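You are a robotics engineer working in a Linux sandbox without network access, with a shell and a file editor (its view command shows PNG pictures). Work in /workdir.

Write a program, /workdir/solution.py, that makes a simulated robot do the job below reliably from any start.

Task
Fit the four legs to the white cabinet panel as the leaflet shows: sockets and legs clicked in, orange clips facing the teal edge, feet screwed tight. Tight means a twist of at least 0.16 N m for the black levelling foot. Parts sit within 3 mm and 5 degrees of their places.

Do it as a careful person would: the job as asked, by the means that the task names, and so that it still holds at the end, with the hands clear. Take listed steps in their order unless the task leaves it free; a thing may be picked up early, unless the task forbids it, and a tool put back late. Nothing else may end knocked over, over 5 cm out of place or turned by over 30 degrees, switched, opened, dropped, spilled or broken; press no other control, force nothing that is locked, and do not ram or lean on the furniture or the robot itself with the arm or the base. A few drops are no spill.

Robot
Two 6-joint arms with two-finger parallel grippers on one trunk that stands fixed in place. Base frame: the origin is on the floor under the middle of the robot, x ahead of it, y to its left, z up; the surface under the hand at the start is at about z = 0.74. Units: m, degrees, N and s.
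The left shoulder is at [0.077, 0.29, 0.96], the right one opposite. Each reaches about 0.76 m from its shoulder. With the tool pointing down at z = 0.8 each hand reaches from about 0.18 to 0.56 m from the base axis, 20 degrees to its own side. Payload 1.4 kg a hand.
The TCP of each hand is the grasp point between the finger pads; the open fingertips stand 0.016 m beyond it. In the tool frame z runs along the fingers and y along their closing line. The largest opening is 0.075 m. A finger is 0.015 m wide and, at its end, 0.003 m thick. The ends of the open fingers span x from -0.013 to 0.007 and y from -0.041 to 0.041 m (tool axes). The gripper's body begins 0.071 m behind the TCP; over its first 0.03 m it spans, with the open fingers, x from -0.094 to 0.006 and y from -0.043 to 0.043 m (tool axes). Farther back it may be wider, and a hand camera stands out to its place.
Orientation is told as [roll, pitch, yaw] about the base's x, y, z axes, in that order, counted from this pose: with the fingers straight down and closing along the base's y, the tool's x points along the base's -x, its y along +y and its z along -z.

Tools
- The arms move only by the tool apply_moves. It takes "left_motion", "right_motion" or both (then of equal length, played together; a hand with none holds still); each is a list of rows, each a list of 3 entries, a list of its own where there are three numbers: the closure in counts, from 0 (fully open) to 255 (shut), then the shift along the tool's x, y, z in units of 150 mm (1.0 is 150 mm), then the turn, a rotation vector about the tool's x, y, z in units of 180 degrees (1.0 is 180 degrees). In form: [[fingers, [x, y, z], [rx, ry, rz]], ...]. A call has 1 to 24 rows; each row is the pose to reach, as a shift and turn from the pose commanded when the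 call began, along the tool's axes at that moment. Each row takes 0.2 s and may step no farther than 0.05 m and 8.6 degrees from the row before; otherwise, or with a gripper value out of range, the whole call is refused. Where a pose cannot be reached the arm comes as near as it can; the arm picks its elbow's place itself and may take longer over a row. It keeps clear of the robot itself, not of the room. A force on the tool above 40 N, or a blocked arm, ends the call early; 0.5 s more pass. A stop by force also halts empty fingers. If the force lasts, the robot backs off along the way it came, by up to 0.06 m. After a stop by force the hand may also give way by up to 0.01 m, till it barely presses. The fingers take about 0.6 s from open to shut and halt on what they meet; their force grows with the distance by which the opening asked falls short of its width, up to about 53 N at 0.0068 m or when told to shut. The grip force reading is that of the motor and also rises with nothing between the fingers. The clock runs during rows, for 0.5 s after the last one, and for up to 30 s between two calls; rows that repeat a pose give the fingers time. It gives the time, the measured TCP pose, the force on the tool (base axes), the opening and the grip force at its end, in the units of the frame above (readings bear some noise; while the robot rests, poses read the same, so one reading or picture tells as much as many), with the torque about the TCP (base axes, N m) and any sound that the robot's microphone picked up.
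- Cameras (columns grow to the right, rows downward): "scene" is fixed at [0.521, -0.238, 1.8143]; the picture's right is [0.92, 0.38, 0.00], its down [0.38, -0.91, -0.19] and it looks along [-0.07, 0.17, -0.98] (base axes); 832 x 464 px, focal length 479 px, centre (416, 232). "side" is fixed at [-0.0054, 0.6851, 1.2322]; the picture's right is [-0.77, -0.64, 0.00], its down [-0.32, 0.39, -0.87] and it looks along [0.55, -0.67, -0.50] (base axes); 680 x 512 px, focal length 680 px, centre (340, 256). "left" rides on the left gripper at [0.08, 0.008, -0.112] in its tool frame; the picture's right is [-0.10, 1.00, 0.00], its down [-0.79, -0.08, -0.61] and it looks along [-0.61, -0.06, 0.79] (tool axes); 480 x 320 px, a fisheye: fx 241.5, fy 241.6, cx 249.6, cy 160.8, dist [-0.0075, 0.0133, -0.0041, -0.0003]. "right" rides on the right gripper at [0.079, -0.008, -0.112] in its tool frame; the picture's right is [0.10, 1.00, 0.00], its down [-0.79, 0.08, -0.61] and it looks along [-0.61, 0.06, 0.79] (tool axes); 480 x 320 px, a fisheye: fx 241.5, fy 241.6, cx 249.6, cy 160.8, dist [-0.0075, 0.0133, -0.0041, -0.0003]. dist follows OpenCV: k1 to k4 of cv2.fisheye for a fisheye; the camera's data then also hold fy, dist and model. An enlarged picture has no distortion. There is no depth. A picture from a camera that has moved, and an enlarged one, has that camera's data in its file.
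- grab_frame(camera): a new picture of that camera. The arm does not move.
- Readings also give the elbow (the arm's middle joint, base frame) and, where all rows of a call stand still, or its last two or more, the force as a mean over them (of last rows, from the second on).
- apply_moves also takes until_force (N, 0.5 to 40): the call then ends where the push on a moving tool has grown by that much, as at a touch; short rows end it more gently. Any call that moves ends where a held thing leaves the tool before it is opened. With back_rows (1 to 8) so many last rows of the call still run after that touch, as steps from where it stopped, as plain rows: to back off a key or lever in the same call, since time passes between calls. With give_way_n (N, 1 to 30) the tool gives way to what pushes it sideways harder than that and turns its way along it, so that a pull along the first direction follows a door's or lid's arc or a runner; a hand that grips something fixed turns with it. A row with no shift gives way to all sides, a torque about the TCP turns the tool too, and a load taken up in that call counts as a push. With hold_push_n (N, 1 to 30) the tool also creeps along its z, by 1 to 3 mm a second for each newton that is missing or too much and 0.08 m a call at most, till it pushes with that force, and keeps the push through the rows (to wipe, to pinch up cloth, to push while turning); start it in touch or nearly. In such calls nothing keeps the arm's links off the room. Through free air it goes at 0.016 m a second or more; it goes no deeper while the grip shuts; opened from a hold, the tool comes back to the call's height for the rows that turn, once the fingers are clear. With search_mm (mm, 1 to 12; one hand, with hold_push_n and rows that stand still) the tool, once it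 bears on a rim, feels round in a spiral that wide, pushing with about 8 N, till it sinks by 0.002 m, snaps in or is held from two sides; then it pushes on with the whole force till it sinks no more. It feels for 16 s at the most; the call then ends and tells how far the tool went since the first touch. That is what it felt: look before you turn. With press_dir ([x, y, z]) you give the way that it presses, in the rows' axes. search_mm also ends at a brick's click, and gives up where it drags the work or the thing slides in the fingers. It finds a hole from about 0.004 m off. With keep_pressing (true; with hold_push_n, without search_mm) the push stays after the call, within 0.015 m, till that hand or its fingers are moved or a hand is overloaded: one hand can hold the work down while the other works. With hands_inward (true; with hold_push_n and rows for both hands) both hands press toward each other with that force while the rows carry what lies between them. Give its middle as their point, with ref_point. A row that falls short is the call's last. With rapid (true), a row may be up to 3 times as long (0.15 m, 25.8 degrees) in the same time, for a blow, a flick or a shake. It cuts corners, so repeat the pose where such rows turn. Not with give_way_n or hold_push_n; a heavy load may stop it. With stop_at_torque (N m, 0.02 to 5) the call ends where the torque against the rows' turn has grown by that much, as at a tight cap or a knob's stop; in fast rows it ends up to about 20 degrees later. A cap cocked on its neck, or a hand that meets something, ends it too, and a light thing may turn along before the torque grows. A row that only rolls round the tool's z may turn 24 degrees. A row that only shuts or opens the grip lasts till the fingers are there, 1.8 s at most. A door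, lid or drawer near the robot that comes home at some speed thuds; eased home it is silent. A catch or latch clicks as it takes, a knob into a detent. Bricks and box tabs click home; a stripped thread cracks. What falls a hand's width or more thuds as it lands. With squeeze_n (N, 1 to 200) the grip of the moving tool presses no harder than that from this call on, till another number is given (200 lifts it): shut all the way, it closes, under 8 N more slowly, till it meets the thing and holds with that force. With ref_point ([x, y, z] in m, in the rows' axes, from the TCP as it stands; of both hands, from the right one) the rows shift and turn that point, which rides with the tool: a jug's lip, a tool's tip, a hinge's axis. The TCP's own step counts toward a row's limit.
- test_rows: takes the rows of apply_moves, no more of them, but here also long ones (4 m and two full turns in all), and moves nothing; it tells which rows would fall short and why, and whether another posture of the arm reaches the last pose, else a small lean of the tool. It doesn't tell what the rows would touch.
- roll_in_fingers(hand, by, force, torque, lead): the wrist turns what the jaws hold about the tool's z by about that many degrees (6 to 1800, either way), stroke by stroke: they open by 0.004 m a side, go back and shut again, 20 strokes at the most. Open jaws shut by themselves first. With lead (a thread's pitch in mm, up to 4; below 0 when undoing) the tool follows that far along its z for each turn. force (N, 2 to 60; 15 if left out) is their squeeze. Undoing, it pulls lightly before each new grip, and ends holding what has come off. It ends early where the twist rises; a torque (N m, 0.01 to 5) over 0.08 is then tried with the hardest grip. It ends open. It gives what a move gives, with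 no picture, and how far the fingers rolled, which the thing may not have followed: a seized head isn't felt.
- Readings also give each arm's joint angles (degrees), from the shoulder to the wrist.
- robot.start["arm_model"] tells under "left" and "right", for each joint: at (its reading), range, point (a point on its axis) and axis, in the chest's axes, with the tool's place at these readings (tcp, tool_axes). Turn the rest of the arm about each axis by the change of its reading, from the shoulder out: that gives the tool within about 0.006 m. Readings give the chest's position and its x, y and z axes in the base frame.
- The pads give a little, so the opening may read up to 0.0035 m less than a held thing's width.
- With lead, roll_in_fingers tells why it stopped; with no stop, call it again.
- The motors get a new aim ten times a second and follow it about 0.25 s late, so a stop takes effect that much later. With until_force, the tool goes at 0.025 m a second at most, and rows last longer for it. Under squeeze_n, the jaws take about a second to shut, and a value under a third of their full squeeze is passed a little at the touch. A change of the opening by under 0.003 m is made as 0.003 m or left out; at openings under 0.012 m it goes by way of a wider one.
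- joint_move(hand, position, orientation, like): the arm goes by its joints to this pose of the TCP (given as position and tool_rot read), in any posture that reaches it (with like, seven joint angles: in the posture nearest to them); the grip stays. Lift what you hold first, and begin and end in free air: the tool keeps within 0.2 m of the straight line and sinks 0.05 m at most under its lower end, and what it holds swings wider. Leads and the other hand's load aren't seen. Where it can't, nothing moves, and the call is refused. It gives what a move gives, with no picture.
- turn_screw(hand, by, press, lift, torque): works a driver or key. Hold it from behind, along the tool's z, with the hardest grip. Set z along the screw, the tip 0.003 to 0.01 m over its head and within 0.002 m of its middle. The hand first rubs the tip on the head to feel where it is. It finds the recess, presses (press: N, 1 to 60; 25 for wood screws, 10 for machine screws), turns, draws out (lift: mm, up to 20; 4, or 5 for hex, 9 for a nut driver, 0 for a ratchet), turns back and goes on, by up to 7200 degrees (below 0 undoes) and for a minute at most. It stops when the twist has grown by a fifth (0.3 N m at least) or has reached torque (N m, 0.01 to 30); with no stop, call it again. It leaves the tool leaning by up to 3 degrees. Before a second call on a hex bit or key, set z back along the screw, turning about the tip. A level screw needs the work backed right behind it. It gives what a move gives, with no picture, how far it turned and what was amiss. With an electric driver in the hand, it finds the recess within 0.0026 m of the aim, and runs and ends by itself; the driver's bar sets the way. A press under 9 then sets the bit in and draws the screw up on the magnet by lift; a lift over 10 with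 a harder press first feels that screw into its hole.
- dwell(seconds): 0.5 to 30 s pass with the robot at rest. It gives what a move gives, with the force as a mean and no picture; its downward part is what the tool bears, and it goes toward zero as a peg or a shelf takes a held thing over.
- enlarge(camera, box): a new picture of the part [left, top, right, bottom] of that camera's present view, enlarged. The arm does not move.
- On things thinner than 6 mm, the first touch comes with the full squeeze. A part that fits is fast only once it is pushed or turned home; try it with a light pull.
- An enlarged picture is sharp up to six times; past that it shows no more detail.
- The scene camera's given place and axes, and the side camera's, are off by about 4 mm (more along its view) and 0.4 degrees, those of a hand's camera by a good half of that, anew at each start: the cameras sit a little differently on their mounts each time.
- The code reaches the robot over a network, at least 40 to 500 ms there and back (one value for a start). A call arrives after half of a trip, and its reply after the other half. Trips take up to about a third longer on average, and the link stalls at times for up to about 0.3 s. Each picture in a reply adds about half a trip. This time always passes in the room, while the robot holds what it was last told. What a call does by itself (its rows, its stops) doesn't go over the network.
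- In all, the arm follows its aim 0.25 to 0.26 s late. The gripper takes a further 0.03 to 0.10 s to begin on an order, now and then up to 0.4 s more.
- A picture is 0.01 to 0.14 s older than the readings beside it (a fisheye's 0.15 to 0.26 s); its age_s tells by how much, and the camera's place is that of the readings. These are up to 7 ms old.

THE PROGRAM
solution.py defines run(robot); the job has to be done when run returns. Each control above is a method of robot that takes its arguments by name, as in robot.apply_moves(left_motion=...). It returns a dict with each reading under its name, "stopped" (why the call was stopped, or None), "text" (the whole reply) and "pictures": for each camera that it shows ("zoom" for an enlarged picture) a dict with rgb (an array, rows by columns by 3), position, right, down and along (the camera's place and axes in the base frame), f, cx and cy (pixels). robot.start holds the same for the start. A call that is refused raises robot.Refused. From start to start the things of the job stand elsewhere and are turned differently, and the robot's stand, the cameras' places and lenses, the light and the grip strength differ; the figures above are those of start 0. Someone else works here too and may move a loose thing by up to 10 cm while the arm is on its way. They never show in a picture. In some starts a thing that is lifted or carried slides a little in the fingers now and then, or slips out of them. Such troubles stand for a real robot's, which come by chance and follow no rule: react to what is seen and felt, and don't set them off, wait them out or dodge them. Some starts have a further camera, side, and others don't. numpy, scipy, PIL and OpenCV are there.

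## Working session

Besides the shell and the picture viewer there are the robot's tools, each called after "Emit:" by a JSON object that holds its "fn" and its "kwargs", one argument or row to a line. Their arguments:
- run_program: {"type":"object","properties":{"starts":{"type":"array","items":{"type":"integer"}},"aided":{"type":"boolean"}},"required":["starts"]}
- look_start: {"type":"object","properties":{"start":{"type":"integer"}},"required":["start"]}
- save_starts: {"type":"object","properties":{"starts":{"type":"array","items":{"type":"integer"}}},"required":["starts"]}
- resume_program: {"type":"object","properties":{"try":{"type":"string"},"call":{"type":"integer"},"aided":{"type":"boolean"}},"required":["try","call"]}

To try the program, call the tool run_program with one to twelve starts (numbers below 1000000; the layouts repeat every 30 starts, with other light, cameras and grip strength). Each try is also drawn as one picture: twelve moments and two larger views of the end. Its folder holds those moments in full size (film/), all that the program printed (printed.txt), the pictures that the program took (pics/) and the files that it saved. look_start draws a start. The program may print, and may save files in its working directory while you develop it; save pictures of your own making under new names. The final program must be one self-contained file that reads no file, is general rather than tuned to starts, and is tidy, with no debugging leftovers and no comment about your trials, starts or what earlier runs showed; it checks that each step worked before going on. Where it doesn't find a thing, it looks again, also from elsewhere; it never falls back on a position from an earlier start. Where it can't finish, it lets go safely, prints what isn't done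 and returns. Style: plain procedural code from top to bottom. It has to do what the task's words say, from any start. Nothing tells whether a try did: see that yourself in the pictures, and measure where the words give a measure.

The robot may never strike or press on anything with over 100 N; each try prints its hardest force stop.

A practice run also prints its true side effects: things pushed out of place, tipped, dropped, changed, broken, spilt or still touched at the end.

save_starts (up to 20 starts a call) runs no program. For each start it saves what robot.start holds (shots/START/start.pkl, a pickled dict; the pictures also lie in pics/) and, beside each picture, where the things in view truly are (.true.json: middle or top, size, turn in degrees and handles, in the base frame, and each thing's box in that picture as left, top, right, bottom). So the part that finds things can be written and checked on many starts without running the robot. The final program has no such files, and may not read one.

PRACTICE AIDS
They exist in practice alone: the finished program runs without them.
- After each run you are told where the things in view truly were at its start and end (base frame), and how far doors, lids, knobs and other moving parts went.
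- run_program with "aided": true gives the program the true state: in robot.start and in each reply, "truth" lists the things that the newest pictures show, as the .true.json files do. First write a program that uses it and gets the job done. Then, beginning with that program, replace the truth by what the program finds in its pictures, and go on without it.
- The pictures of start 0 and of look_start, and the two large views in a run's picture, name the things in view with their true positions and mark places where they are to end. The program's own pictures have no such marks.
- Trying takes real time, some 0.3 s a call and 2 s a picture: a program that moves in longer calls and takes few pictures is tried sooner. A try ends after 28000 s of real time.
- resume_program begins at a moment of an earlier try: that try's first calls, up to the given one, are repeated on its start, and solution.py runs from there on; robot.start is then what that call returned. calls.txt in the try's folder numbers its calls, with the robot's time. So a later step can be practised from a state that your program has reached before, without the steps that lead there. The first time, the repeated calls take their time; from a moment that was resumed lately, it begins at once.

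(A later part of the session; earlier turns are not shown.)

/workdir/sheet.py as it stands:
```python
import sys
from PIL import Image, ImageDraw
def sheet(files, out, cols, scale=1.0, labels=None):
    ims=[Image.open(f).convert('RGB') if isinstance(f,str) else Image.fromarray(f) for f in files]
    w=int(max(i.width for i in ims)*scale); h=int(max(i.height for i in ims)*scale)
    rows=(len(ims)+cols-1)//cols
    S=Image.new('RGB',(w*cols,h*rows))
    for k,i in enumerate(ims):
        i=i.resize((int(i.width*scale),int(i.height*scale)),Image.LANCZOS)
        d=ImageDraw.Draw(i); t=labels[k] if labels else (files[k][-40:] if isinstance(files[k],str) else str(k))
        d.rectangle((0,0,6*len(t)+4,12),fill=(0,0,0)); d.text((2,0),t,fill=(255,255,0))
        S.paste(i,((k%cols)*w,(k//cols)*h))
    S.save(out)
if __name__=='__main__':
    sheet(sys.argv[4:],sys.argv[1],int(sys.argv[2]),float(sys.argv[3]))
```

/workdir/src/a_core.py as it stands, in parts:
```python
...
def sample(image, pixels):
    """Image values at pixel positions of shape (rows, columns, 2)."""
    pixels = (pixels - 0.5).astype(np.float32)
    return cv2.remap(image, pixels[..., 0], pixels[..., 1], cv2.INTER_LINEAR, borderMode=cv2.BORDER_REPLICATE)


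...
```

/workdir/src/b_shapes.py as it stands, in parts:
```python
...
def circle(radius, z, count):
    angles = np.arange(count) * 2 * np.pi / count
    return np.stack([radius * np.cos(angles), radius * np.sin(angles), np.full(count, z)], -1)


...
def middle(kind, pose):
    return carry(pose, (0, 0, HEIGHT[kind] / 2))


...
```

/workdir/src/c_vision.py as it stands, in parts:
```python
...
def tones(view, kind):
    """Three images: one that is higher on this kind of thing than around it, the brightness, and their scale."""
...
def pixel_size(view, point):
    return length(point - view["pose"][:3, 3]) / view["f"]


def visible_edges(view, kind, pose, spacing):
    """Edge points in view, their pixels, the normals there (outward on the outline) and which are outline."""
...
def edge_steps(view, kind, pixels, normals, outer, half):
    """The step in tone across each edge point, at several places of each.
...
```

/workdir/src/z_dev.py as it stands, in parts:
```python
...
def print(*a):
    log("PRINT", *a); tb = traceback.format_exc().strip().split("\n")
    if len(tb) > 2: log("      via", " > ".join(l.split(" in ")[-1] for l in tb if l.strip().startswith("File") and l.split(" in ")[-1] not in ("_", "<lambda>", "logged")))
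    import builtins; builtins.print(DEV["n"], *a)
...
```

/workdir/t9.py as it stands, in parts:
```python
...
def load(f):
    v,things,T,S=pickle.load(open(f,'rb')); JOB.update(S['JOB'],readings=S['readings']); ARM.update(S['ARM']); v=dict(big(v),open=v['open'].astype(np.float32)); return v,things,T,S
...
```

```bash
cd /workdir && sed -n 421,804p src/e_job.py
```

```text
    steer(hand, shift(z=-0.002) @ tool, 0.004)
    let_go(hand)
    JOB["loose"].append({"kind": kind, "pose": pose})
    steer(hand, tool @ shift(z=-HOVER), 0.01)


def drag(hand, part, tool, way, fingertip):
    """Draw a part along the table with the shut fingertips; where one is given, that corner bears on its top."""
    before = middle(part["kind"], part["pose"])
    approach(hand, part, raised(tool, 0.02, HOVER), 0)
    tool = shift(*(middle(part["kind"], part["pose"]) - before)[:2]) @ tool
    steer(hand, shift(z=0.03) @ tool, 0.002)
    steer(hand, tool, 0.002)
    for step in np.linspace(0, DRAG, 5):
        pulled = shift(*step * way) @ tool
        if fingertip is None:
            steer(hand, shift(*0.2 * step * way) @ pulled, 0.005)
        else:
            move(hand, [motor_angles(hand, shift(z=-0.005) @ pulled, 4 * (0.3 * way - UP), fingertip)], 0.2, rest=1)
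    part.update(pose=shift(*DRAG * way) @ part["pose"], hidden=False)
    relax(hand)
    steer(hand, shift(z=0.03) @ pulled)


# ---------------------------------------------------------------- fitting

def insert(hand, hole):
    """Put the held part in at this hole, or on what stands there, and let go of it."""
    held, snaps = ARM[hand]["held"], JOB["snaps"]
    kind = held["kind"]
    top = RIM[kind] - SEAT[kind]
    turns = spin("z", np.arange(0, 1 if kind == "clip" else 360, 5) * DEG)
    look_in_hand(hand)
    for attempt in range(3):
        tools = turns @ inverse(held["grip"])
        cost, index = best_of(placing_costs(hand, kind, hole, tools))
        if np.isinf(cost):
            break
        travel(hand, shift(z=top + 0.03) @ seat(kind, hole) @ tools[index])
        look_in_hand(hand)
        tool = turns[index] @ inverse(held["grip"])
        if np.isinf(placing_costs(hand, kind, hole, tool[None])[0]) and apart(tool, tools[index])[1] > 2 * DEG:
            continue
        tool = look_at_hole(hand, hole)[1] @ seat(kind, hole) @ tool
        for peck in range(5 + 3 * attempt):
            aside = shift(*0.0014 * np.sqrt(peck) * spin("z", 2.4 * peck + attempt)[:3, 0])
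            if enters(hand, aside @ shift(z=top) @ tool) and sinks(hand, tool, snaps):
                relax(hand)
                JOB["fitted"].append({"kind": kind, "pose": seat(kind, hole), "hole": hole, "doubts": 0,
                                      "presses": 0, "turned": 0.0, "fast": JOB["snaps"] > snaps})
                let_go(hand)
                steer(hand, shift(z=top + 0.03) @ tool, 0.012)
                return
        steer(hand, shift(z=top + 0.03) @ tool, 0.01)
        check_grip(hand)
    raise Setback(f"the {kind} does not go in")


def lean_on(hand, tool, force):
    """From about this pose, push down with that force. Returns how far below the pose the tool gets."""
    lag = ARM[hand]["aim"] - motor_angles(hand, tool)
    drive(hand, lag + pushing(hand, tool, (0, force)), 0.6, rest=2)
    return tool[2, 3] - tool_pose(hand)[2, 3]


def enters(hand, tool):
    """Set the held part on the rim, where the tool has this pose, and push lightly. Returns whether it gives way."""
    steer(hand, shift(z=0.005) @ tool, 0.003)
    for _ in range(4):
        miss = nudge(hand, shift(z=-0.001) @ tool)
        if length(miss[:2]) < 0.001 and miss[2] < 0.001 or miss[2] < -0.003:
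            break
    if lean_on(hand, tool, 8 if ARM[hand]["held"]["kind"] == "socket" else 5) > 0.0035:
        return True
    relax(hand)
    return False


def sinks(hand, tool, snaps):
    """Bring a part that has entered down toward its seat, where the tool has this pose. Returns whether it goes."""
    kind = ARM[hand]["held"]["kind"]
    if kind == "socket":
        press(hand, tool, snaps)
        return True
    offset = tool_pose(hand)[:3, 3] - tool[:3, 3]
    tool, goal = shift(*offset[:2] / 2) @ tool, 0.003 if kind == "leg" else 0.0
    for level in np.linspace(offset[2], goal, int(max(offset[2], 0) / 0.02) + 2)[1:]:
        if nudge(hand, shift(z=level) @ tool)[2] > 0.004 and lean_on(hand, shift(z=level) @ tool, 4) < -0.005:
            relax(hand)
            return False
    return True


def press(hand, tool, snaps, fingertip=None):
    """Press down ever harder, easing off each time, till there is one more snap than this.

    A fingertip on a leg is free to drift and tilt the leg, so each push is aimed against that.
    """
    rest, against = 0, np.zeros(2)
    for force in (14, 18, 22, 26, 30, 35):
        if JOB["snaps"] > snaps:
            return
        aim = shift(*against, tool_pose(hand)[2, 3] - tool[2, 3] - 0.002) @ tool
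        stopped = drive(hand, pushing(hand, aim, (rest, force, force, force, 6), fingertip or (0, 0, 0)), 0.8)
        rest = 0 if stopped else 6
        if fingertip:
            against = np.clip(against + 0.8 * (tool - tool_pose(hand))[:2, 3], -0.015, 0.015)


def reach_for(part, tools, costs, gap, ways=((0.008, 0), (0.05, 0))):
    """Bring the better hand near a fitted part, for the best of these poses. Returns the hand and that pose."""
    tools = part["pose"] @ tools
    rated = np.array([rate(hand, tools, gap, obstacles(), ways, costs(hand, tools)) for hand in HANDS])
    cost, (side, *index) = best_of(rated)
    if np.isinf(cost):
        raise Setback(f"the {part['kind']} cannot be reached")
    hand, tool = HANDS[side], tools[tuple(index)]
    travel(hand, raised(tool, *ways[-1]), gap)
    return hand, tool


def click_socket(socket):
    """Take hold of a socket that stands in its hole and press it home."""
    (tools, costs), snaps = grips("socket"), JOB["snaps"]
    hand, tool = reach_for(socket, tools, lambda hand, tools: costs + strain(hand, tools, 26), OPENING["socket"])
    tool = look_at_hole(hand, socket["hole"])[1] @ tool
    steer(hand, shift(z=0.012) @ tool, 0.002)
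    nudge(hand, shift(z=-0.002) @ tool)
    set_fingers(hand, 0)
    press(hand, tool, snaps)
    relax(hand)
    socket["fast"] = JOB["snaps"] > snaps
    set_fingers(hand, OPENING["socket"])
    steer(hand, shift(z=0.04) @ tool, 0.01)
    if not socket["fast"]:
        raise Setback("the socket does not click in")


def click_leg(leg):
    """Set a leg upright in its socket and press it home with the shut fingertips."""
    snaps, tilts = JOB["snaps"], np.arange(-35, 76, 5) * DEG
    if leg["presses"] == 3:
        pull_out(leg)
        raise Setback("the leg was taken out again")
    tools = shift(z=HEIGHT["leg"]) @ pointing(np.arange(0, 360, 10)[:, None] * DEG, tilts)
    tools = tools @ shift(-np.clip(0.05 * tilts, -0.008, 0.007), 0, -0.016)
    hand, tool = reach_for(leg, tools, lambda hand, tools: strain(hand, tools, 26) - tools[..., 2, 2] ** 2, 0)
    fingertip = tuple(carry(inverse(tool) @ leg["pose"], HEIGHT["leg"] * UP))
    upright, leaning = (change @ tool for change in look_at_hole(hand, leg["hole"]))
    steer(hand, shift(z=0.012) @ leaning, 0.002)
    nudge(hand, shift(z=-0.002) @ leaning)
    press(hand, upright, snaps, fingertip)
    relax(hand)
    leg.update(fast=JOB["snaps"] > snaps, presses=leg["presses"] + 1)
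    steer(hand, shift(z=0.04) @ upright, 0.01)
    if not leg["fast"]:
        raise Setback("the leg does not click in")


def pull_out(leg):
    """Lift a leg out of its socket."""
    tools, costs = grips("leg")
    hand, tool = reach_for(leg, tools, lambda hand, tools: costs, OPENING["leg"], ((0, 0), (0.03, 0), (0.06, 0)))
    grip = inverse(tool) @ leg["pose"]
    tool = look_at_hole(hand, leg["hole"])[1] @ tool
    steer(hand, shift(z=0.035) @ tool, 0.0015)
    steer(hand, tool, 0.002)
    set_fingers(hand, 0)
    ARM[hand]["held"] = {"kind": "leg", "grip": grip, "from": leg["pose"]}
    check_grip(hand)
    JOB["fitted"] = [other for other in JOB["fitted"] if other is not leg]
    steer(hand, shift(z=0.06) @ tool)


def best_strokes(foot):
    """The hand and the run of poses round the foot, clockwise from above, that turn it best."""
    tools, costs = grips("foot", True)
    tools, best = seat("foot", foot["hole"]) @ tools[::-1], (np.inf,)
    for hand in HANDS:
        rated = rate(hand, tools, OPENING["foot"], obstacles(), ((0, 0), (-0.012, 0), (0.035, 0)), costs)
        for count in range(4, 23):
            runs = np.max([np.roll(rated, -step, 0) for step in range(count)], 0) + 40 / (count - 1)
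            cost, (first, style) = best_of(runs)
            if cost < best[0]:
                best = cost, hand, np.roll(tools, -first, 0)[:count, style]
    if np.isinf(best[0]):
        raise Setback("the foot cannot be turned")
    return best[1:]


def travel_down(angle):
    """How far a foot goes down its thread, which is three turns long, when it is turned by that much."""
    return PITCH * np.minimum(angle / (2 * np.pi), 3)


def screw_tight(foot):
    """Turn the foot down stroke by stroke, slowly toward the end, till two strokes in turn meet a firm twist."""
    hand, tools = best_strokes(foot)
    travel(hand, shift(z=0.035) @ tools[0], OPENING["foot"])
    change = look_at_hole(hand, foot["hole"])[1]
    tools, axis, firm = change @ tools, change @ foot["pose"], 0
    first = travel_down(foot["turned"])
    while firm < 2:
        if foot["turned"] > 5 * 360 * DEG:
            raise Setback("the foot does not come tight")
        left = 2.7 * 360 * DEG - foot["turned"]
        step = 7.5 * DEG if left > 30 * DEG and not firm else 2 * DEG
        span = min((len(tools) - 1) * 7.5 * DEG, 22 * step, left if step > 2 * DEG else np.inf)
        angles = np.linspace(0, span, int(np.ceil(span / step - 1e-6)) + 1)
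        sinking = shift(z=first - travel_down(foot["turned"] + angles))
        stroke = sinking @ axis @ spin("z", -angles) @ inverse(axis) @ tools[0]
        steer(hand, stroke[0], 0.0015)
        set_fingers(hand, 0)
        if abs(gap_of(hand) - WIDTH["foot"]) > 0.004:
            set_fingers(hand, OPENING["foot"])
            raise Setback("the fingers missed the foot")
        start, aims = tool_pose(hand), motor_angles(hand, stroke, -3 * UP)
        move(hand, aims[:1])
        stopped = drive(hand, aims[1:], rest=1, stop_at_torque=0.22)
        turned = -vector_of(tool_pose(hand) @ inverse(start))[5]
        foot["turned"] += turned
        firm = firm + 1 if stopped and (not firm or turned < 10 * DEG) else 1 if stopped else 0
        relax(hand)
        set_fingers(hand, OPENING["foot"])
        move(hand, motor_angles(hand, stroke[:int(turned / angles[1]) + 1][::-1][::int(7.5 * DEG / step)]))
    foot["fast"] = True
    steer(hand, shift(z=0.035) @ tools[0], 0.01)


def turn_clip(clip):
    """Turn a fitted clip on its leg toward the teal edge."""
    home, others = seat("clip", clip["hole"]), obstacles(clip)
    turn = home @ spin("z", -np.clip(askew(clip), -30 * DEG, 30 * DEG)) @ inverse(home)
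    (tools, costs), ways = grips("clip", True), ((0, 0), (0, 0.025), (0, 0.05), (0, 0.08))

    def turning_costs(hand, tools):
        holding = rate(hand, tools, WIDTH["clip"], others, costs=costs)
        return rate(hand, turn @ tools, OPENING["clip"], others, ways, holding)

    hand, tool = reach_for(clip, tools, turning_costs, OPENING["clip"], ways)
    grip = inverse(clip["pose"]) @ tool
    change = look_at_panel(hand, clip["hole"])[1]
    tool = change @ tool
    steer(hand, tool @ shift(z=-0.02), 0.002)
    steer(hand, tool, 0.0012)
    set_fingers(hand, 0)
    clip["pose"] = clip["pose"] @ spin("z", -np.clip(askew(clip), -35 * DEG, 35 * DEG))
    tool = change @ clip["pose"] @ grip
    nudge(hand, tool)
    set_fingers(hand, OPENING["clip"])
    steer(hand, tool @ shift(z=-0.05))


def askew(clip):
    return heading(inverse(JOB["panel"]["pose"]) @ clip["pose"])


def face_edge(clip):
    """See that a fitted clip faces the teal edge, and turn it where it does not."""
    for attempt in range(7):
        hand = look_over(carry(clip["pose"], box_corners(BOXES["clip"][1])))
        if hand and look_at_clip(hand, clip):
            if abs(askew(clip)) < (2 + 0.2 * attempt) * DEG:
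                clip["fast"] = True
                return
            turn_clip(clip)
    raise Setback("the clip is not seen to face the teal edge")


def fit_part(kind, hole):
    """Get a part of this kind to the hole and make it fast, going on from wherever that stands."""
    for turn in range(8):
        for part in stack_at(hole):
            if part["kind"] == kind:
                if not part["fast"]:
                    {"socket": click_socket, "leg": click_leg, "clip": face_edge, "foot": screw_tight}[kind](part)
                return
        loose, fitted = count_of(kind, "loose"), count_of(kind, "fitted")
        time_to_look = turn == 0 and JOB["setbacks"] % 3 == (2 if fitted else 0)
        if not loose or time_to_look and loose + fitted < NEEDED[kind]:
            search(kind)
        plan = choose(kind, hole)
        if not plan:
            for part in JOB["loose"]:
                part["hidden"] = part.get("hidden") and part["kind"] != kind
            raise Setback(f"no {kind} can be reached")
        hand = plan["hand"]
        if "way" in plan:
            drag(hand, plan["part"], plan["tool"], plan["way"], plan["fingertip"])
            survey()
        elif pick(hand, plan["part"], plan["tools"], plan["costs"]):
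            if "spot" in plan:
                put_down(hand, [plan["spot"]["pose"]])
            else:
                insert(hand, hole)
    raise Setback(f"no good grip on a {kind} was found")


def withdraw(hand):
    """Take the hand off whatever it touches, straight back to where it last stood free."""
    arm = ARM[hand]
    haven, arm["haven"] = arm["haven"], None
    if gap_of(hand) < 0.01:
        arm["held"] = None
    if haven is not None and apart(tool_pose(hand), haven)[0] > 0.015:
        relax(hand)
        if arm["fingers"] == 255 and gap_of(hand) > 0.01 and not arm["held"]:
            set_fingers(hand, min(gap_of(hand) + 0.015, FULL_GAP))
        nudge(hand, haven)


def start_afresh():
    """Draw the hands back, put down what they hold and look at the table anew."""
    for hand in HANDS:
        withdraw(hand)
        if ARM[hand]["held"]:
            put_down(hand)
    survey()


def persist(step, *arguments):
    """Try a step till it works, each try from a fresh look at the table. Returns whether it did."""
    for JOB["setbacks"] in range(9):
        try:
            start_afresh()
            step(*arguments)
            return True
        except (Setback, JOB["robot"].Refused) as trouble:
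            print(f"Setback: {trouble}.")
    return False


def begin(robot):
    """Note where the cameras sit on the hands, and park both arms."""
    JOB.update(robot=robot, readings=robot.start, chance=np.random.default_rng(0), snaps=0, scene_lift=0.0,
               panel={"kind": "panel", "pose": np.eye(4)}, fixtures=[], loose=[], fitted=[], misses=[])
    for hand in HANDS:
        picture = robot.start["pictures"][hand]
        ARM[hand] = {"errors": np.zeros(len(ERROR_SPREAD)), "fingers": 0, "held": None, "haven": None, "known": False,
                     "camera": inverse(read_pose(hand)) @ camera_pose(picture),
                     "lens": np.array([picture["f"], picture["cx"], picture["cy"]])}
    for hand in HANDS:
        joint_move(hand, PARK[hand])


def fitting_order():
    """The leaflet's steps, each from the farthest hole to the nearest; holes 2 and 3 lie by the teal edge."""
    places = carry(JOB["panel"]["pose"], HOLES)
    holes = np.argsort(-np.min([length(places - SHOULDER[hand]) for hand in HANDS], 0))
    return [(kind, int(hole)) for kind in NEEDED for hole in holes if kind != "clip" or hole > 1]


def calibrate_arms():
    for hand in HANDS:
        if not ARM[hand]["known"]:
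            calibrate(hand)


def check_clips():
    """See that the clips have kept their way while the feet were screwed on."""
    for part in JOB["fitted"]:
        if part["kind"] == "clip":
            face_edge(part)


def leave():
    """See that the hands have let go of everything."""
    if any(ARM[hand]["held"] for hand in HANDS):
        raise Setback("a hand is not empty")


def run(robot):
    begin(robot)
    if not persist(calibrate_arms):
        print("Nothing is done: the work could not be seen well enough.")
        return
    todo = fitting_order()
    while todo and persist(fit_part, *todo[0]):
        todo.pop(0)
    undone = [f"the {kind} at hole {hole}" for kind, hole in todo]
    if not todo and not persist(check_clips):
        undone.append("the way that the clips face")
    persist(leave)
    print("Not done: " + ", ".join(undone) if undone else "All done.")
```

```bash
cd /workdir && cat src/z_dev.py; cat t47.py; cat lg.sh; cat ed.py; cat t9.py
```

```text
# ================================================================ development only
import pickle, time, os, traceback
from PIL import Image
DEV = {"n": 0, "truth": {}, "t0": time.time()}
NAMES = {'socket': 'black leg socket', 'leg': 'grey cabinet leg', 'clip': 'orange plinth clip', 'foot': 'black levelling foot', 'panel': 'white cabinet panel'}
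np.set_printoptions(precision=1, suppress=True, linewidth=200)
def log(*a):
    open("log.txt", "a").write(f"{DEV['n']} " + " ".join(str(x) for x in a) + "\n")
def hook(name):
    def deco(f):
        old = globals()[name]
        globals()[name] = lambda *a, **k: f(old, *a, **k)
    return deco
@hook("ask")
def _(old, control, **k):
    r = old(control, **k); DEV["n"] += 1
    if control == "dwell": log("   dwell")
    if "truth" in r and r.get("pictures"): DEV["truth"] = r["truth"]
    extra = [f"{a}: {v}" for a, v in r.items() if not a.startswith(('left_', 'right_', 'chest', 'time', 'text', 'truth', 'pictures', 'stopped', 'stops', 'taken')) and 'joints allow' not in a and 'times; it' not in a]
    if extra or r.get("stopped"): log("   !", r.get("stopped") or "", extra or "")
    return r
def near_truth(kind, point):
    T = [t for t in DEV["truth"] if t["name"] == NAMES[kind]]
    return min(T, key=lambda t: length(np.array(t["centre"]) - point)) if T else None
def centre_of(part):
    return middle(part["kind"], part["pose"]) if part["kind"] != "clip" else carry(part["pose"], (0.009, 0, 0.008))
def versus(part):
    t = near_truth(part["kind"], centre_of(part))
    if not t: return ""
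    return f"err{(centre_of(part) - t['centre'] - DEV.get('off', 0)) * 1000} tilt {tilt_of(part['pose']):.0f}/{t.get('tilt')}" + (
        f" head {wrap(heading(part['pose']) - (t['yaw'] - 90) * DEG) / DEG:.1f}" if part["kind"] == "clip" else "")
def keep(view, name, things):
    im = np.ascontiguousarray(view["rgb"].astype(np.uint8))
    if "open" in view: im[view["open"] < 0.5, 2] = 160
    for t in things:
        if t["kind"] in HEIGHT:
            for p in visible_edges(view, t["kind"], t["pose"], 0.002)[1]: cv2.circle(im, (int(p[0]), int(p[1])), 1, (0, 255, 0), -1)
    Image.fromarray(im).save(f"z_{DEV['n']:04d}_{name}.jpg", quality=88)
    if name != "survey":
        v = {k: x for k, x in view.items() if k not in ("grey", "panel", "clip")}; v["rgb"] = v["rgb"].astype(np.uint8); v["open"] = v["open"].astype(np.uint8)
        pickle.dump((v, things, DEV["truth"], state()), open(f"z_{DEV['n']:04d}_{name}.pkl", "wb"))
def state():
    return {"JOB": {k: v for k, v in JOB.items() if k not in ("robot", "readings")}, "ARM": ARM, "off": DEV.get("off", 0), "n": DEV["n"],
            "readings": {k: v for k, v in JOB["readings"].items() if k not in ("pictures", "truth", "text")}}
@hook("hand_view")
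def _(old, *a):
    DEV["view"] = old(*a); return DEV["view"]
@hook("sharp_scene")
def _(old, *a):
    DEV["whole_truth"] = DEV["truth"]; DEV["view"] = old(*a); return DEV["view"]
@hook("fit")
def _(old, *a):
    r = old(*a); DEV.setdefault("fits", []).append(r); return r
@hook("survey")
def _(old):
    old(); DEV["truth"] = DEV["whole_truth"]; pickle.dump((DEV["truth"], state()), open(f"s_{DEV['n']:04d}.pkl", "wb"))
    t = near_truth("panel", 0)
    if t: DEV["off"] = (carry(JOB["panel"]["pose"], (0.003, 0, 0)) - t["centre"]) * (1, 1, 0)
    log("survey", "".join(sorted(p["kind"][0] for p in JOB["loose"])), "panel", JOB["panel"]["pose"][:2, 3] * 1000, round(heading(JOB["panel"]["pose"]) / DEG, 1), "off", DEV.get("off", 0) * 1000)
    keep(DEV["view"], "survey", JOB["loose"] + JOB["fitted"] + [JOB["panel"]])
@hook("solve_errors")
def _(old, hand, sights):
    r = old(hand, sights); DEV["cal"] = r; return r
@hook("calibrate")
def _(old, hand):
    try: old(hand)
    finally: log("calibrate", hand, DEV.get("cal", 0) * 1000)
@hook("match")
def _(old, *a):
    DEV["match"] = old(*a); return DEV["match"]
@hook("look_at")
def _(old, hand, part):
    before = dict(part)
    try: old(hand, part)
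    finally:
        m = DEV["match"]; log("  look_at", f"share {m['share']:.2f} found {m['outline']:.0f} moved", (centre_of(m) - centre_of(before)) * 1000, f"{np.arccos(np.clip(m['pose'][:3,2]@before['pose'][:3,2],-1,1))/DEG:.0f}deg", versus(m)); keep(DEV["view"], "at", [m])
@hook("look_in_hand")
def _(old, hand, *a):
    before = held_part(hand); DEV["fits"] = []; r = old(hand, *a); m = min(DEV["fits"], key=lambda f: np.abs(f["pose"] - held_part(hand)["pose"]).sum()); R = tool_pose(hand)[:3, :3]
    log("  in_hand", f"share {m['share']:.2f} found {m['outline']:.0f} moved", R.T @ (centre_of(m) - centre_of(before)) * 1000, R.T @ vector_of(m["pose"] @ inverse(before["pose"]))[3:] / DEG, versus(m))
    keep(DEV["view"], "hand", [m]); return r
@hook("look_at_hole")
def _(old, hand, hole, *a):
    DEV["fits"] = []
    try: return old(hand, hole, *a)
    finally:
        if len(DEV["fits"]) > 1 and DEV["fits"][1]["kind"] == "panel": log("  narrow", DEV["fits"].pop(0)["outline"])
        m = DEV["fits"][0]; d = carry(m["pose"], HOLES[hole]) - carry(JOB["panel"]["pose"], HOLES[hole])
        log("  at_hole", f"share {m['share']:.2f} found {m['outline']:.0f} moved", d * 1000, vector_of(m["pose"] @ inverse(JOB["panel"]["pose"]))[3:] / DEG,
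            *[f"| {p['kind']} {p['share']:.2f} {p['outline']:.0f} top {(carry(inverse(m['pose']), carry(p['pose'], HEIGHT[p['kind']] * UP)) - HOLES[hole] - (SEAT[p['kind']] + HEIGHT[p['kind']]) * UP) * 1000} tilt {tilt_of(inverse(m['pose']) @ p['pose']):.1f}" for p in DEV["fits"][1:]])
        keep(DEV["view"], "hole", DEV["fits"][1:] + [m])
@hook("choose")
def _(old, kind, hole):
    p = old(kind, hole)
    if not p: return p
    log(" plan", p["hand"], f"{p['cost']:.1f}", middle(kind, p["part"]["pose"]) * 1000, f"tilt {tilt_of(p['part']['pose']):.0f}", f"drag {p['way'][:2]*10} tool tilt {np.arccos(-p['tool'][2,2])/DEG:.0f}" if "way" in p else f"stage {p['spot']['pose'][:2,3]*1000}" if "spot" in p else ""); return p
@hook("steer")
def _(old, hand, tool, *a):
    n = DEV["n"]; old(hand, tool, *a)
    if DEV.get("verbose"): log("    steer", DEV["n"] - n, (tool_pose(hand)[:3, 3] - tool[:3, 3]) * 1000, f"{apart(tool_pose(hand), tool)[1] / DEG:.1f}deg lag", (ARM[hand]["aim"] - read_angles(hand)) / DEG)
@hook("set_fingers")
def _(old, hand, gap):
    n = DEV["n"]; old(hand, gap)
    if gap == 0 and DEV["n"] > n and gap_of(hand) > 0.002 and not DEV.get("screwing"): log("  shut", gap_of(hand), f"tilt {np.arccos(-tool_pose(hand)[2,2])/DEG:.0f}")
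@hook("enters")
def _(old, hand, tool):
    r = old(hand, tool); log("  enters", r, (tool_pose(hand)[:3, 3] - tool[:3, 3]) * 1000, f"tilt {np.arccos(-tool[2,2])/DEG:.0f}"); return r
@hook("sinks")
def _(old, hand, tool, snaps):
    r = old(hand, tool, snaps); log("  sinks", r, (tool_pose(hand)[:3, 3] - tool[:3, 3]) * 1000); return r
@hook("look_at_clip")
def _(old, hand, clip):
    DEV["fits"] = []
    try: return old(hand, clip)
    finally:
        if len(DEV["fits"]) > 1 and DEV["fits"][1]["kind"] == "panel": DEV["fits"].pop(0)
        m = max(DEV["fits"][1:] or DEV["fits"], key=lambda f: f["merit"]); P = DEV["fits"][0]
        log("  at_clip", f"panel {P['share']:.2f} {P['outline']} clip {m['share']:.2f} {m['outline']} askew {heading(inverse(P['pose']) @ m['pose']) / DEG:.1f}", (carry(inverse(P["pose"]), m["pose"][:3, 3]) - HOLES[clip["hole"]]) * 1000, versus(m))
        keep(DEV["view"], "clip", [m, P])
@hook("parts_in")
def _(old, view, known):
    r = old(view, known)
    if "on_camera" in view: log("  search", [(p["kind"], (middle(p["kind"], p["pose"]) * 1000).round().tolist(), round(p["share"], 2)) for p in r]); keep(view, "search", r)
    return r
@hook("pushing")
def _(old, hand, tool, forces, *a):
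    log("   push", max(forces), (tool_pose(hand)[:3, 3] - DEV.get("press", tool)[:3, 3]) * 1000); return old(hand, tool, forces, *a)
@hook("press")
def _(old, hand, tool, *a):
    DEV["press"] = tool
    try: return old(hand, tool, *a)
    finally: DEV.pop("press"); log("   pressed", (tool_pose(hand)[:3, 3] - tool[:3, 3]) * 1000, f"tilt {np.arccos(-tool[2,2])/DEG:.0f}")
@hook("drive")
def _(old, hand, *a, **k):
    start = tool_pose(hand); r = old(hand, *a, **k)
    if "stop_at_torque" in k: log("   stroke", f"{-vector_of(tool_pose(hand) @ inverse(start))[5] / DEG:.0f}", "z", round(tool_pose(hand)[2, 3] * 1000, 1), "T", reading(hand, "torque")[2], "F", reading(hand, "wrist_force"))
    return r
@hook("screw_tight")
def _(old, foot):
    DEV["screwing"] = True
    try: old(foot)
    finally: DEV["screwing"] = False; log("  turned", round(foot.get("turned", 0) / DEG))
@hook("persist")
def _(old, step, *a):
    def logged(*a):
        log("STEP", a, "t", round(time.time() - DEV["t0"]))
        pickle.dump(state(), open(f"state_{DEV['n']:04d}.pkl", "wb"))
        if DEV["n"] >= DEV.get("stop", 1e9): raise KeyboardInterrupt
        step(*a)
    return old(logged, *a)
def print(*a):
    log("PRINT", *a); tb = traceback.format_exc().strip().split("\n")
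    if len(tb) > 2: log("      via", " > ".join(l.split(" in ")[-1] for l in tb if l.strip().startswith("File") and l.split(" in ")[-1] not in ("_", "<lambda>", "logged")))
    import builtins; builtins.print(DEV["n"], *a)
@hook("run")
def _(old, robot):
    try:
        if not DEV.get("resume") and "script" in DEV:
            begin(robot); persist(calibrate_arms); survey(); return DEV["script"]()
        if not DEV.get("resume"): return old(robot)
        S = pickle.load(open(DEV["resume"], "rb")); S = S[-1] if isinstance(S, tuple) else S; JOB.update(S["JOB"], robot=robot, readings=S["readings"]); ARM.update(S["ARM"]); [a.setdefault("haven", None) for a in ARM.values()]; [(p.setdefault("presses", 0), p.setdefault("turned", 0.0)) for p in JOB["fitted"]]; DEV.update(off=S["off"], n=S["n"])
        if DEV.get("survey"): survey()
        if "script" in DEV: return DEV["script"]()
        todo = [s for s in fitting_order() if not any((p["kind"], p["hole"]) == s and p.get("fast") for p in JOB["fitted"])]
        while todo and persist(fit_part, *todo[0]): todo.pop(0)
        if not todo: persist(check_clips)
        persist(leave)
    except KeyboardInterrupt: pass
    finally: log("END t", round(time.time() - DEV["t0"]))
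exec(open('/workdir/t9.py').read().split("if __name__")[0])
import re
# look_at replays: all poor ones, and all feet
for d in sorted(sum([glob.glob(f'runs/{p}_*') for p in sys.argv[2:]],[])):
    for l in open(d+'/log.txt'):
        if ' look_at ' not in l: continue
        n=int(l.split()[0]); sh=float(l.split('share ')[1].split()[0]); f=f'{d}/z_{n:04d}_at.pkl'
        try: v,things,T,S=load(f)
        except Exception as e: continue
        kind=things[0]['kind']
        if not (sh<0.8 if sys.argv[1]=='poor' else kind=='foot'): continue
        old=things[0]; c=middle(kind,old['pose'])
        L=[p for p in JOB['loose'] if p['kind']==kind]
        if not L or 'table' not in JOB: continue
        part=min(L,key=lambda p:length(middle(kind,p['pose'])-c))
        t0=time.time(); m=match(v,kind,middle(kind,part['pose']),0.014,[part['pose']])
        t,e=true_of(T,m); eo=true_of(T,old)[1]
        print(d[5:],n,kind,f"old {sh:.2f}",(eo-S['off'])*1000,f"{tilt_of(old['pose']):.0f} new {m['share']:.2f} {m['outline']} m{m['merit']:.0f}",(e-S['off'])*1000,f"tilt {tilt_of(m['pose']):.0f}/{t.get('tilt')}",t['name'].split()[-1],f"{time.time()-t0:.0f}s",flush=True)
#!/bin/bash
# lg.sh run [from] [to]
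grep -v "   push\|dwell" /workdir/runs/$1/log.txt | awk -v a=${2:-0} -v b=${3:-99999} '$1>=a && $1<=b' | sed 's/the commanded pose is now the measured one//; s/  */ /g; s/\[ /[/g' | cut -c1-170
import re
def sub(path, old, new, count=1):
    path='/workdir/src/'+path; s=open(path).read()
    assert s.count(old)>=1, (path, old[:60]); assert count!=1 or s.count(old)==1, ('many',old[:60])
    open(path,'w').write(s.replace(old,new))
def func(path, name, new):
    path='/workdir/src/'+path; s=open(path).read()
    m=re.search(r'^def '+name+r'\(.*?(?=\n\n\n|\n?\Z)', s, re.S|re.M); assert m, name
    s=s[:m.start()]+new.strip('\n')+s[m.end():] if new.strip() else s[:m.start()]+s[m.end()+3:]
    open(path,'w').write(s)
exec(open('/workdir/offl.py').read())
np.set_printoptions(precision=1)
def load(f):
    v,things,T,S=pickle.load(open(f,'rb')); JOB.update(S['JOB'],readings=S['readings']); ARM.update(S['ARM']); v=dict(big(v),open=v['open'].astype(np.float32)); return v,things,T,S
if __name__=='__main__':
  for f,hole,H in (('025_start0/z_0069',0,(530,75)),('025_start0/z_0111',0,(530,75)),('025_start0/z_0230',0,(530,75)),('025_start0/z_0268',1,(530,-135)),('020_start0/z_0145',2,(380,75)),('020_start0/z_0246',3,(380,-135))):
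    v,things,T,S=load(f'runs/{f}_hole.pkl'); hand=[h for h in HANDS if ARM[h]['held']][0]
    part=held_part(hand); hide(v,[]); r=fit(v,'socket',part['pose'],(0.01,0.01,0.01,0.2,0.2,0.2),(0.003,0.002,0.001,0.001))
    t,_=true_of(T,part); true=np.array(t['centre'])*1000-(*H,758); c=middle('socket',r['pose']); ray=unit(c-v['pose'][:3,3])
    hide(v,[part]+JOB['loose']+JOB['fitted']); p=fit(v,'panel',things[-1]['pose'],(0.02,0.02,0.02,0.1,0.1,0.1),(0.003,0.002,0.001,0.001))
    h0=carry(things[-1]['pose'],HOLES[hole]); h1=carry(p['pose'],HOLES[hole])
    print(f,'ray',ray,'same pic vs hand pic',(c-middle('socket',part['pose']))*1000,'rel err',(c-h0)*1000-true,'free panel',(h1-h0)*1000, vector_of(p['pose']@inverse(JOB['panel']['pose']))[3:]/DEG)
```

```bash
cd /workdir && cat offl.py; ls runs | tail -40; df -h /workdir | tail -1; python t47.py poor 041 043 051
```

```text
import pickle,glob,sys,time
from sheet import sheet
for f in sorted(glob.glob('/workdir/src/[a-y]_*.py')): exec(open(f).read())
np.set_printoptions(precision=4,suppress=True,linewidth=150)
def big(v): return dict({k:x for k,x in v.items() if k not in('grey','panel','clip','open')},rgb=v['rgb'].astype(np.float32))
def draw(view,things,im=None,col=(0,255,0),sc=1):
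    im=np.ascontiguousarray(view['rgb'].astype(np.uint8)) if im is None else im
    for t in things:
        if t['kind'] in HEIGHT or t['kind']=='panel':
            for p in visible_edges(view,t['kind'],t['pose'],0.003)[1]*sc: cv2.circle(im,(int(p[0]),int(p[1])),0,col,-1)
            if t['kind']=='leg': p=project(view,carry(t['pose'],(0,0,0.085)))*sc; cv2.circle(im,(int(p[0]),int(p[1])),3,(255,0,0),-1)
        elif t['kind'] in BOXES:
            cv2.polylines(im,[(project(view,carry(t['pose'],top_corners(t['kind'])))*sc).astype(np.int32)],True,(0,255,255),1)
    return im
KIND={'socket':'black leg socket','leg':'grey cabinet leg','clip':'orange plinth clip','foot':'black levelling foot'}
def mosaic(D):
    whole=big(D['whole']); zoom=D['tiles'][0]['f']/whole['f']
    view = {"rgb": cv2.resize(whole["rgb"], None, fx=zoom, fy=zoom), "pose": whole["pose"], "f": whole["f"] * zoom, "centre": whole["centre"] * zoom, "hidden": []}
    for t in D['tiles']: paste(view,big(t))
    return view
def true_of(T,part):
    c=middle(part['kind'],part['pose']) if part['kind']!='clip' else carry(part['pose'],(0.009,0,0.008))
    t=min([t for t in T if t['name'] in KIND.values()],key=lambda t:length(np.array(t['centre'])-c))
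    return t,c-t['centre']
034_start95
034_start96
034_start97
035_start0
036_start68
036_start95
037_start125
037_start127
037_start74
037_start77
037_start81
037_start85
037_start86
037_start98
038_start81
039_start81
040_start81
041_start111
041_start128
041_start130
041_start131
041_start132
041_start157
042_start157
043_start133
043_start135
043_start136
043_start138
043_start139
043_start140
043_start160
043_start187
044_start187
045_start160
046_start160
047_start160
048_start138
049_start138
050_start138
051_start187
/dev/vda        252G  8.5G   73G  11% /
041_start111 226 leg old 0.79 [-0.7 -0.2  0.8] 90 new 0.79 139 m46 [-1.1  0.1  0.8] tilt 90/90 leg 1s
041_start111 339 leg old 0.51 [-0.6 -1.5  0.8] 89 new 0.51 144 m8 [-0.6 -1.5  0.8] tilt 89/90 leg 1s
041_start111 348 leg old 0.72 [-2.2 -1.   0.8] 89 new 0.82 135 m46 [-2.6 -1.4  1. ] tilt 89/90 leg 0s
041_start128 403 leg old 0.73 [ 4.2  3.6 -0.8] 89 new 0.82 157 m54 [ 4.   3.1 -0.3] tilt 88/90 leg 0s
041_start128 466 leg old 0.79 [-2.4  0.4  2. ] 89 new 0.80 64 m24 [-2.8  0.4  2. ] tilt 89/90 leg 1s
041_start128 623 foot old 0.73 [0.  1.2 2.2] 2 new 0.91 128 m67 [-1.7  3.5  3.1] tilt 0/0 foot 0s
041_start130 318 leg old 0.70 [ 0.4 -1.8 -0.6] 90 new 0.78 154 m49 [ 0.2 -1.4 -0.1] tilt 90/90 leg 1s
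041_start130 333 leg old 0.79 [ 2.3 -0.9 -0.1] 90 new 0.82 40 m18 [ 0.5 -3.1  0.2] tilt 91/90 leg 0s
041_start130 579 foot old 0.11 [ 4.3  1.5 -0.5] 2 new 0.11 101 m-42 [ 4.5  1.6 -0.7] tilt 0/0 foot 1s
041_start130 588 foot old 0.14 [  3.4 -13.9  -0.5] 2 new 0.14 93 m-35 [  3.6 -13.6  -0.7] tilt 0/0 foot 1s
041_start130 597 foot old 0.20 [ 0.8  1.5 -0.6] 2 new 0.20 102 m-32 [ 0.7  1.7 -0.7] tilt 0/0 foot 1s
041_start130 606 foot old 0.17 [ 0.4  1.  -0.6] 2 new 0.17 101 m-35 [ 0.4  1.  -0.7] tilt 0/0 foot 1s
041_start130 616 foot old 0.19 [ 0.2  0.8 -0.5] 3 new 0.19 101 m-33 [ 0.1  0.9 -0.5] tilt 0/0 foot 1s
041_start130 625 foot old 0.25 [-0.1  1.  -0.5] 3 new 0.25 102 m-27 [-0.2  1.  -0.6] tilt 0/0 foot 1s
041_start130 754 foot old 0.20 [-0.3  1.5 -0. ] 3 new 0.20 102 m-33 [-0.5  1.4  0.1] tilt 0/0 foot 1s
041_start130 763 foot old 0.19 [ 0.2  1.1 -0.4] 2 new 0.19 101 m-34 [ 0.1  1.1 -0.3] tilt 0/0 foot 1s
041_start130 772 foot old 0.24 [ 0.5  1.  -0.3] 2 new 0.24 102 m-28 [ 0.4  1.  -0.3] tilt 0/0 foot 1s
041_start130 781 foot old 0.22 [ 0.1  1.2 -0.2] 2 new 0.22 102 m-30 [-0.   1.3 -0.3] tilt 0/0 foot 1s
041_start130 790 foot old 0.22 [0.1 0.9 0. ] 4 new 0.22 103 m-31 [-0.3  0.8  0.3] tilt 0/0 foot 1s
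041_start130 799 foot old 0.25 [ 0.4  1.4 -0.1] 3 new 0.25 101 m-27 [ 0.1  1.4 -0. ] tilt 0/0 foot 1s
041_start130 923 foot old 0.17 [ 0.8  0.9 -0.2] 3 new 0.17 101 m-35 [ 0.7  1.4 -0.3] tilt 0/0 foot 1s
041_start130 932 foot old 0.15 [ 1.1 -0.8 -0.3] 4 new 0.15 101 m-37 [ 1.   0.  -0.4] tilt 0/0 foot 1s
041_start130 941 foot old 0.19 [0.5 0.7 0. ] 1 new 0.19 102 m-33 [ 0.5  0.9 -0.1] tilt 0/0 foot 1s
041_start130 950 foot old 0.21 [ 1.2  1.1 -0.5] 3 new 0.21 101 m-31 [ 1.2  1.1 -0.8] tilt 0/0 foot 1s
041_start130 959 foot old 0.23 [ 0.3  0.5 -0.3] 2 new 0.23 101 m-30 [ 0.2  0.5 -0.2] tilt 0/0 foot 1s
041_start130 968 foot old 0.21 [0.2 1.3 0.1] 1 new 0.21 101 m-32 [0.1 1.5 0.2] tilt 0/0 foot 1s
041_start130 977 foot old 0.23 [0.2 1.1 0.2] 1 new 0.23 101 m-30 [ 0.4  1.3 -0.2] tilt 0/0 foot 1s
041_start130 986 foot old 0.17 [ 0.8  1.3 -0.5] 3 new 0.17 102 m-35 [ 0.5  1.4 -0.3] tilt 0/0 foot 1s
041_start130 995 foot old 0.25 [ 1.   0.9 -0.5] 3 new 0.25 101 m-28 [ 0.9  0.9 -0.6] tilt 0/0 foot 1s
041_start131 230 leg old 0.78 [-2.2  4.4  0.9] 90 new 0.90 91 m37 [-2.1  5.2  1.1] tilt 90/90 leg 0s
041_start131 310 leg old 0.78 [-1.  -0.9  1.1] 90 new 0.78 106 m33 [-0.8 -1.   1.1] tilt 90/90 leg 1s
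041_start131 520 leg old 0.70 [-1.3 -1.3  0.1] 89 new 0.77 142 m39 [-1.7 -0.9  0.6] tilt 89/90 leg 1s
041_start131 615 leg old 0.65 [-1.7 -0.5 -0.2] 88 new 0.65 142 m25 [-1.7 -0.5 -0.2] tilt 88/90 leg 1s
041_start131 717 clip old 0.79 [ 0.9 -1.9 -0.9] 1 new 0.79 157 m63 [ 0.9 -1.9 -1. ] tilt 1/0 clip 1s
041_start131 743 clip old 0.77 [ 1.6 -1.2 -1.1] 1 new 0.78 159 m64 [ 1.8 -1.2 -1.2] tilt 1/0 clip 1s
041_start132 190 leg old 0.66 [ 3.6  0.8 -0.4] 89 new 0.85 152 m50 [ 3.6  0.4 -0.2] tilt 89/90 leg 0s
041_start157 194 leg old 0.06 [-0.1 -2.7 -0.1] 90 new 0.06 153 m-71 [-0.1 -2.7 -0.1] tilt 90/90 leg 1s
041_start157 204 leg old 0.06 [ 2.6  1.6 -0. ] 90 new 0.06 151 m-69 [ 2.6  1.6 -0. ] tilt 90/90 leg 1s
041_start157 214 leg old 0.09 [-0.7  4.1  0. ] 89 new 0.09 152 m-71 [-0.7  4.1  0. ] tilt 89/90 leg 1s
041_start157 223 leg old 0.07 [ -0.7 -16.6  -0.1] 89 new 0.07 154 m-71 [ -0.7 -16.6  -0.1] tilt 89/90 leg 1s
041_start157 233 leg old 0.08 [ 1.4  3.  -0. ] 90 new 0.08 151 m-68 [ 1.4  3.  -0. ] tilt 90/90 leg 1s
041_start157 244 leg old 0.07 [-0.2  6.8 -0. ] 89 new 0.07 152 m-72 [-0.2  6.8 -0. ] tilt 89/90 leg 1s
041_start157 342 leg old 0.06 [10.1 -9.4  0.1] 89 new 0.06 149 m-69 [10.1 -9.4  0.1] tilt 89/90 leg 1s
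041_start157 353 leg old 0.08 [-1.   3.5 -0. ] 90 new 0.08 151 m-67 [-1.   3.5 -0. ] tilt 90/90 leg 1s
041_start157 363 leg old 0.10 [-2.2  9.3 -0. ] 88 new 0.10 151 m-68 [-2.2  9.3 -0. ] tilt 88/90 leg 1s
041_start157 373 leg old 0.05 [ 13.6 -12.1   0.1] 90 new 0.05 149 m-71 [ 13.6 -12.1   0.1] tilt 90/90 leg 1s
041_start157 383 leg old 0.10 [-2.1 12.8 -0.1] 89 new 0.10 153 m-67 [-2.1 12.8 -0.1] tilt 89/90 leg 1s
041_start157 393 leg old 0.05 [ 11.1 -12.4   0.1] 89 new 0.05 148 m-71 [ 11.1 -12.4   0.1] tilt 89/90 leg 1s
041_start157 426 leg old 0.68 [-1.5  2.   0.1] 88 new 0.68 39 m8 [-1.5  2.   0.1] tilt 88/90 leg 1s
041_start157 437 leg old 0.77 [-0.5  5.9  0.3] 88 new 0.70 80 m19 [-0.4 12.8  0.4] tilt 88/90 leg 1s
043_start133 316 leg old 0.79 [1.8 1.9 0.3] 89 new 0.88 152 m57 [2.2 1.5 0.5] tilt 89/90 leg 0s
043_start135 314 leg old 0.76 [-1.6 -0.5  0. ] 89 new 0.77 126 m39 [-1.4 -0.6 -0. ] tilt 89/90 leg 1s
043_start135 374 leg old 0.64 [-0.2 -0.9  0.1] 90 new 0.64 119 m19 [-0.2 -2.5  0.5] tilt 89/90 leg 1s
043_start136 281 leg old 0.79 [-2.3 -3.3  0.4] 89 new 0.79 122 m41 [-2.5 -3.5  0.5] tilt 89/90 leg 1s
043_start136 346 leg old 0.72 [ 0.8  0.3 -0.4] 89 new 0.73 118 m27 [ 0.8  0.4 -0.3] tilt 89/90 leg 1s
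043_start136 546 foot old 0.79 [-3.6 -2.4  2.7] 1 new 0.80 130 m50 [-3.2 -1.7  2.4] tilt 0/0 foot 0s
043_start138 378 leg old 0.76 [ 1.2  0.3 -0.8] 91 new 0.92 151 m68 [ 1.2  0.5 -0.5] tilt 90/90 leg 0s
043_start138 481 leg old 0.76 [-5.3 -3.8  2.4] 93 new 0.83 150 m50 [-5.9 -3.8  2.6] tilt 93/90 leg 0s
043_start138 501 leg old 0.65 [ 0.7 -1.1 -0.3] 90 new 0.78 127 m35 [ 0.7 -1.7 -0.4] tilt 89/90 leg 1s
043_start138 544 leg old 0.75 [ 2.9 -0.7 -2.2] 89 new 0.89 134 m51 [ 1.7 -0.3 -0.4] tilt 91/90 leg 0s
043_start139 289 leg old 0.64 [-0.4  2.  -0.2] 89 new 0.82 155 m49 [-0.2  2.9  0.8] tilt 88/90 leg 0s
043_start140 200 leg old 0.79 [ 0.2  0.2 -1.3] 1 new 0.79 155 m48 [ 0.2  0.2 -1.2] tilt 1/0 leg 1s
043_start140 343 leg old 0.79 [-5.6  0.8  0.7] 89 new 0.79 141 m40 [-5.9  1.2  0.9] tilt 89/90 leg 1s
043_start160 314 leg old 0.53 [-0.5 -1.8  1.5] 90 new 0.80 152 m52 [-1.  -2.4  1.7] tilt 90/90 leg 1s
043_start160 325 leg old 0.56 [-1.1 -2.1  0.9] 90 new 0.77 152 m47 [-1.6 -2.8  1.3] tilt 89/90 leg 1s
043_start160 1266 foot old 0.51 [-1.   3.  -4.6] 72 new 0.51 97 m-4 [-1.   3.  -4.6] tilt 72/137 foot 1s
043_start160 1416 foot old 0.50 [-13.8 -15.8  -0.3] 74 new 0.50 97 m-4 [-13.8 -15.8  -0.3] tilt 74/137 foot 1s
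043_start160 1442 foot old 0.25 [  2.9  -2.2 -13.2] 6 new 0.25 96 m-22 [  2.4  -5.3 -12.6] tilt 0/137 foot 1s
043_start187 351 leg old 0.72 [-2.  -2.7 -1.1] 90 new 0.93 156 m68 [-0.5 -1.9  1.1] tilt 91/90 leg 0s
051_start187 227 leg old 0.48 [0.4 2.9 0.6] 90 new 0.48 143 m1 [0.4 2.9 0.6] tilt 90/90 leg 1s
```

```bash
cd /workdir && python sheet.py /tmp/a.png 3 0.6 runs/051_start187/z_0227_at.jpg runs/041_start111/z_0339_at.jpg runs/043_start135/z_0374_at.jpg
```

```text
(no output)
```

View /tmp/a.png

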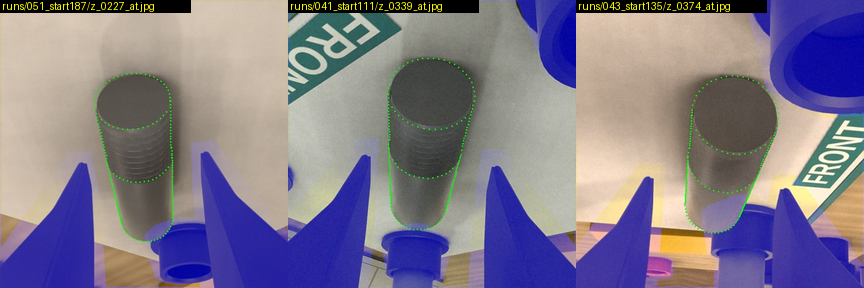

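```bash
cd /workdir && cat > t51.py <<'EOF'
exec(open('/workdir/t9.py').read().split("if __name__")[0])
from PIL import Image
ims=[]
for f in sys.argv[1:]:
    v,things,T,S=load(f'runs/{f}_at.pkl'); p=things[0]; kind=p['kind']
    pts,pix,nor,outer=visible_edges(v,kind,p['pose'],0.002)
    size=pixel_size(v,middle(kind,p['pose']))
    offsets=np.arange(-3,3.1,0.5); places=pix[:,None]+offsets[:,None]*nor[:,None]
    im=np.ascontiguousarray(v['rgb'].astype(np.uint8))
    for plain in (True,False):
        st=np.maximum(edge_steps(dict(v,plain=plain),kind,places,nor,outer,1.0),0)
        strength=st.max(1)/sample(tones(v,kind)[2],pix[:,None])[:,0]
        print(f,plain,'size',size*1000,im.shape,np.percentile(strength[outer],[10,25,50,75,90])*100)
    light=sample(tones(v,kind)[1],places-nor[:,None])-sample(tones(v,kind)[1],places+nor[:,None])
    print('light',np.percentile((np.abs(light).max(1)/sample(tones(v,kind)[2],pix[:,None])[:,0])[outer],[10,25,50,75,90])*100)
    raw=im.copy()
    for q,s in zip(pix[outer],strength[outer]): cv2.circle(im,(int(q[0]),int(q[1])),2,(0,255,0) if s>0.18 else (255,255,0) if s>0.1 else (255,0,0),-1)
    ims.append(np.vstack([cv2.resize(raw,(400,400)),cv2.resize(im,(400,400))]))
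Image.fromarray(np.hstack(ims)).save('/tmp/a.png')
EOF
python t51.py 051_start187/z_0227 041_start111/z_0339 043_start135/z_0374 041_start131/z_0615
```

```text
051_start187/z_0227 True size 0.31004798536361516 (480, 480, 3) [ 5.6  8.5 11.4 20.1 30.3]
051_start187/z_0227 False size 0.31004798536361516 (480, 480, 3) [ 5.6  9.9 15.5 28.  35.6]
light [10.8 25.4 41.5 69.9 77.8]
041_start111/z_0339 True size 0.2823510624571369 (480, 480, 3) [ 4.1  7.7 14.3 24.1 34.9]
041_start111/z_0339 False size 0.2823510624571369 (480, 480, 3) [ 5.3  9.7 18.1 29.2 43.8]
light [ 17.1  28.   46.8  80.6 105.8]
043_start135/z_0374 True size 0.2807348454200526 (480, 480, 3) [ 0.   6.8 16.8 36.1 56.5]
043_start135/z_0374 False size 0.2807348454200526 (480, 480, 3) [ 0.   9.2 20.7 41.5 65.1]
light [ 22.1  41.9  79.4 128.6 153.4]
041_start131/z_0615 True size 0.32212136020480514 (480, 480, 3) [ 9.5 10.9 18.8 28.5 35.3]
041_start131/z_0615 False size 0.32212136020480514 (480, 480, 3) [11.5 13.3 23.4 35.7 44.4]
light [ 25.4  30.5  57.4  83.7 109.2]
```

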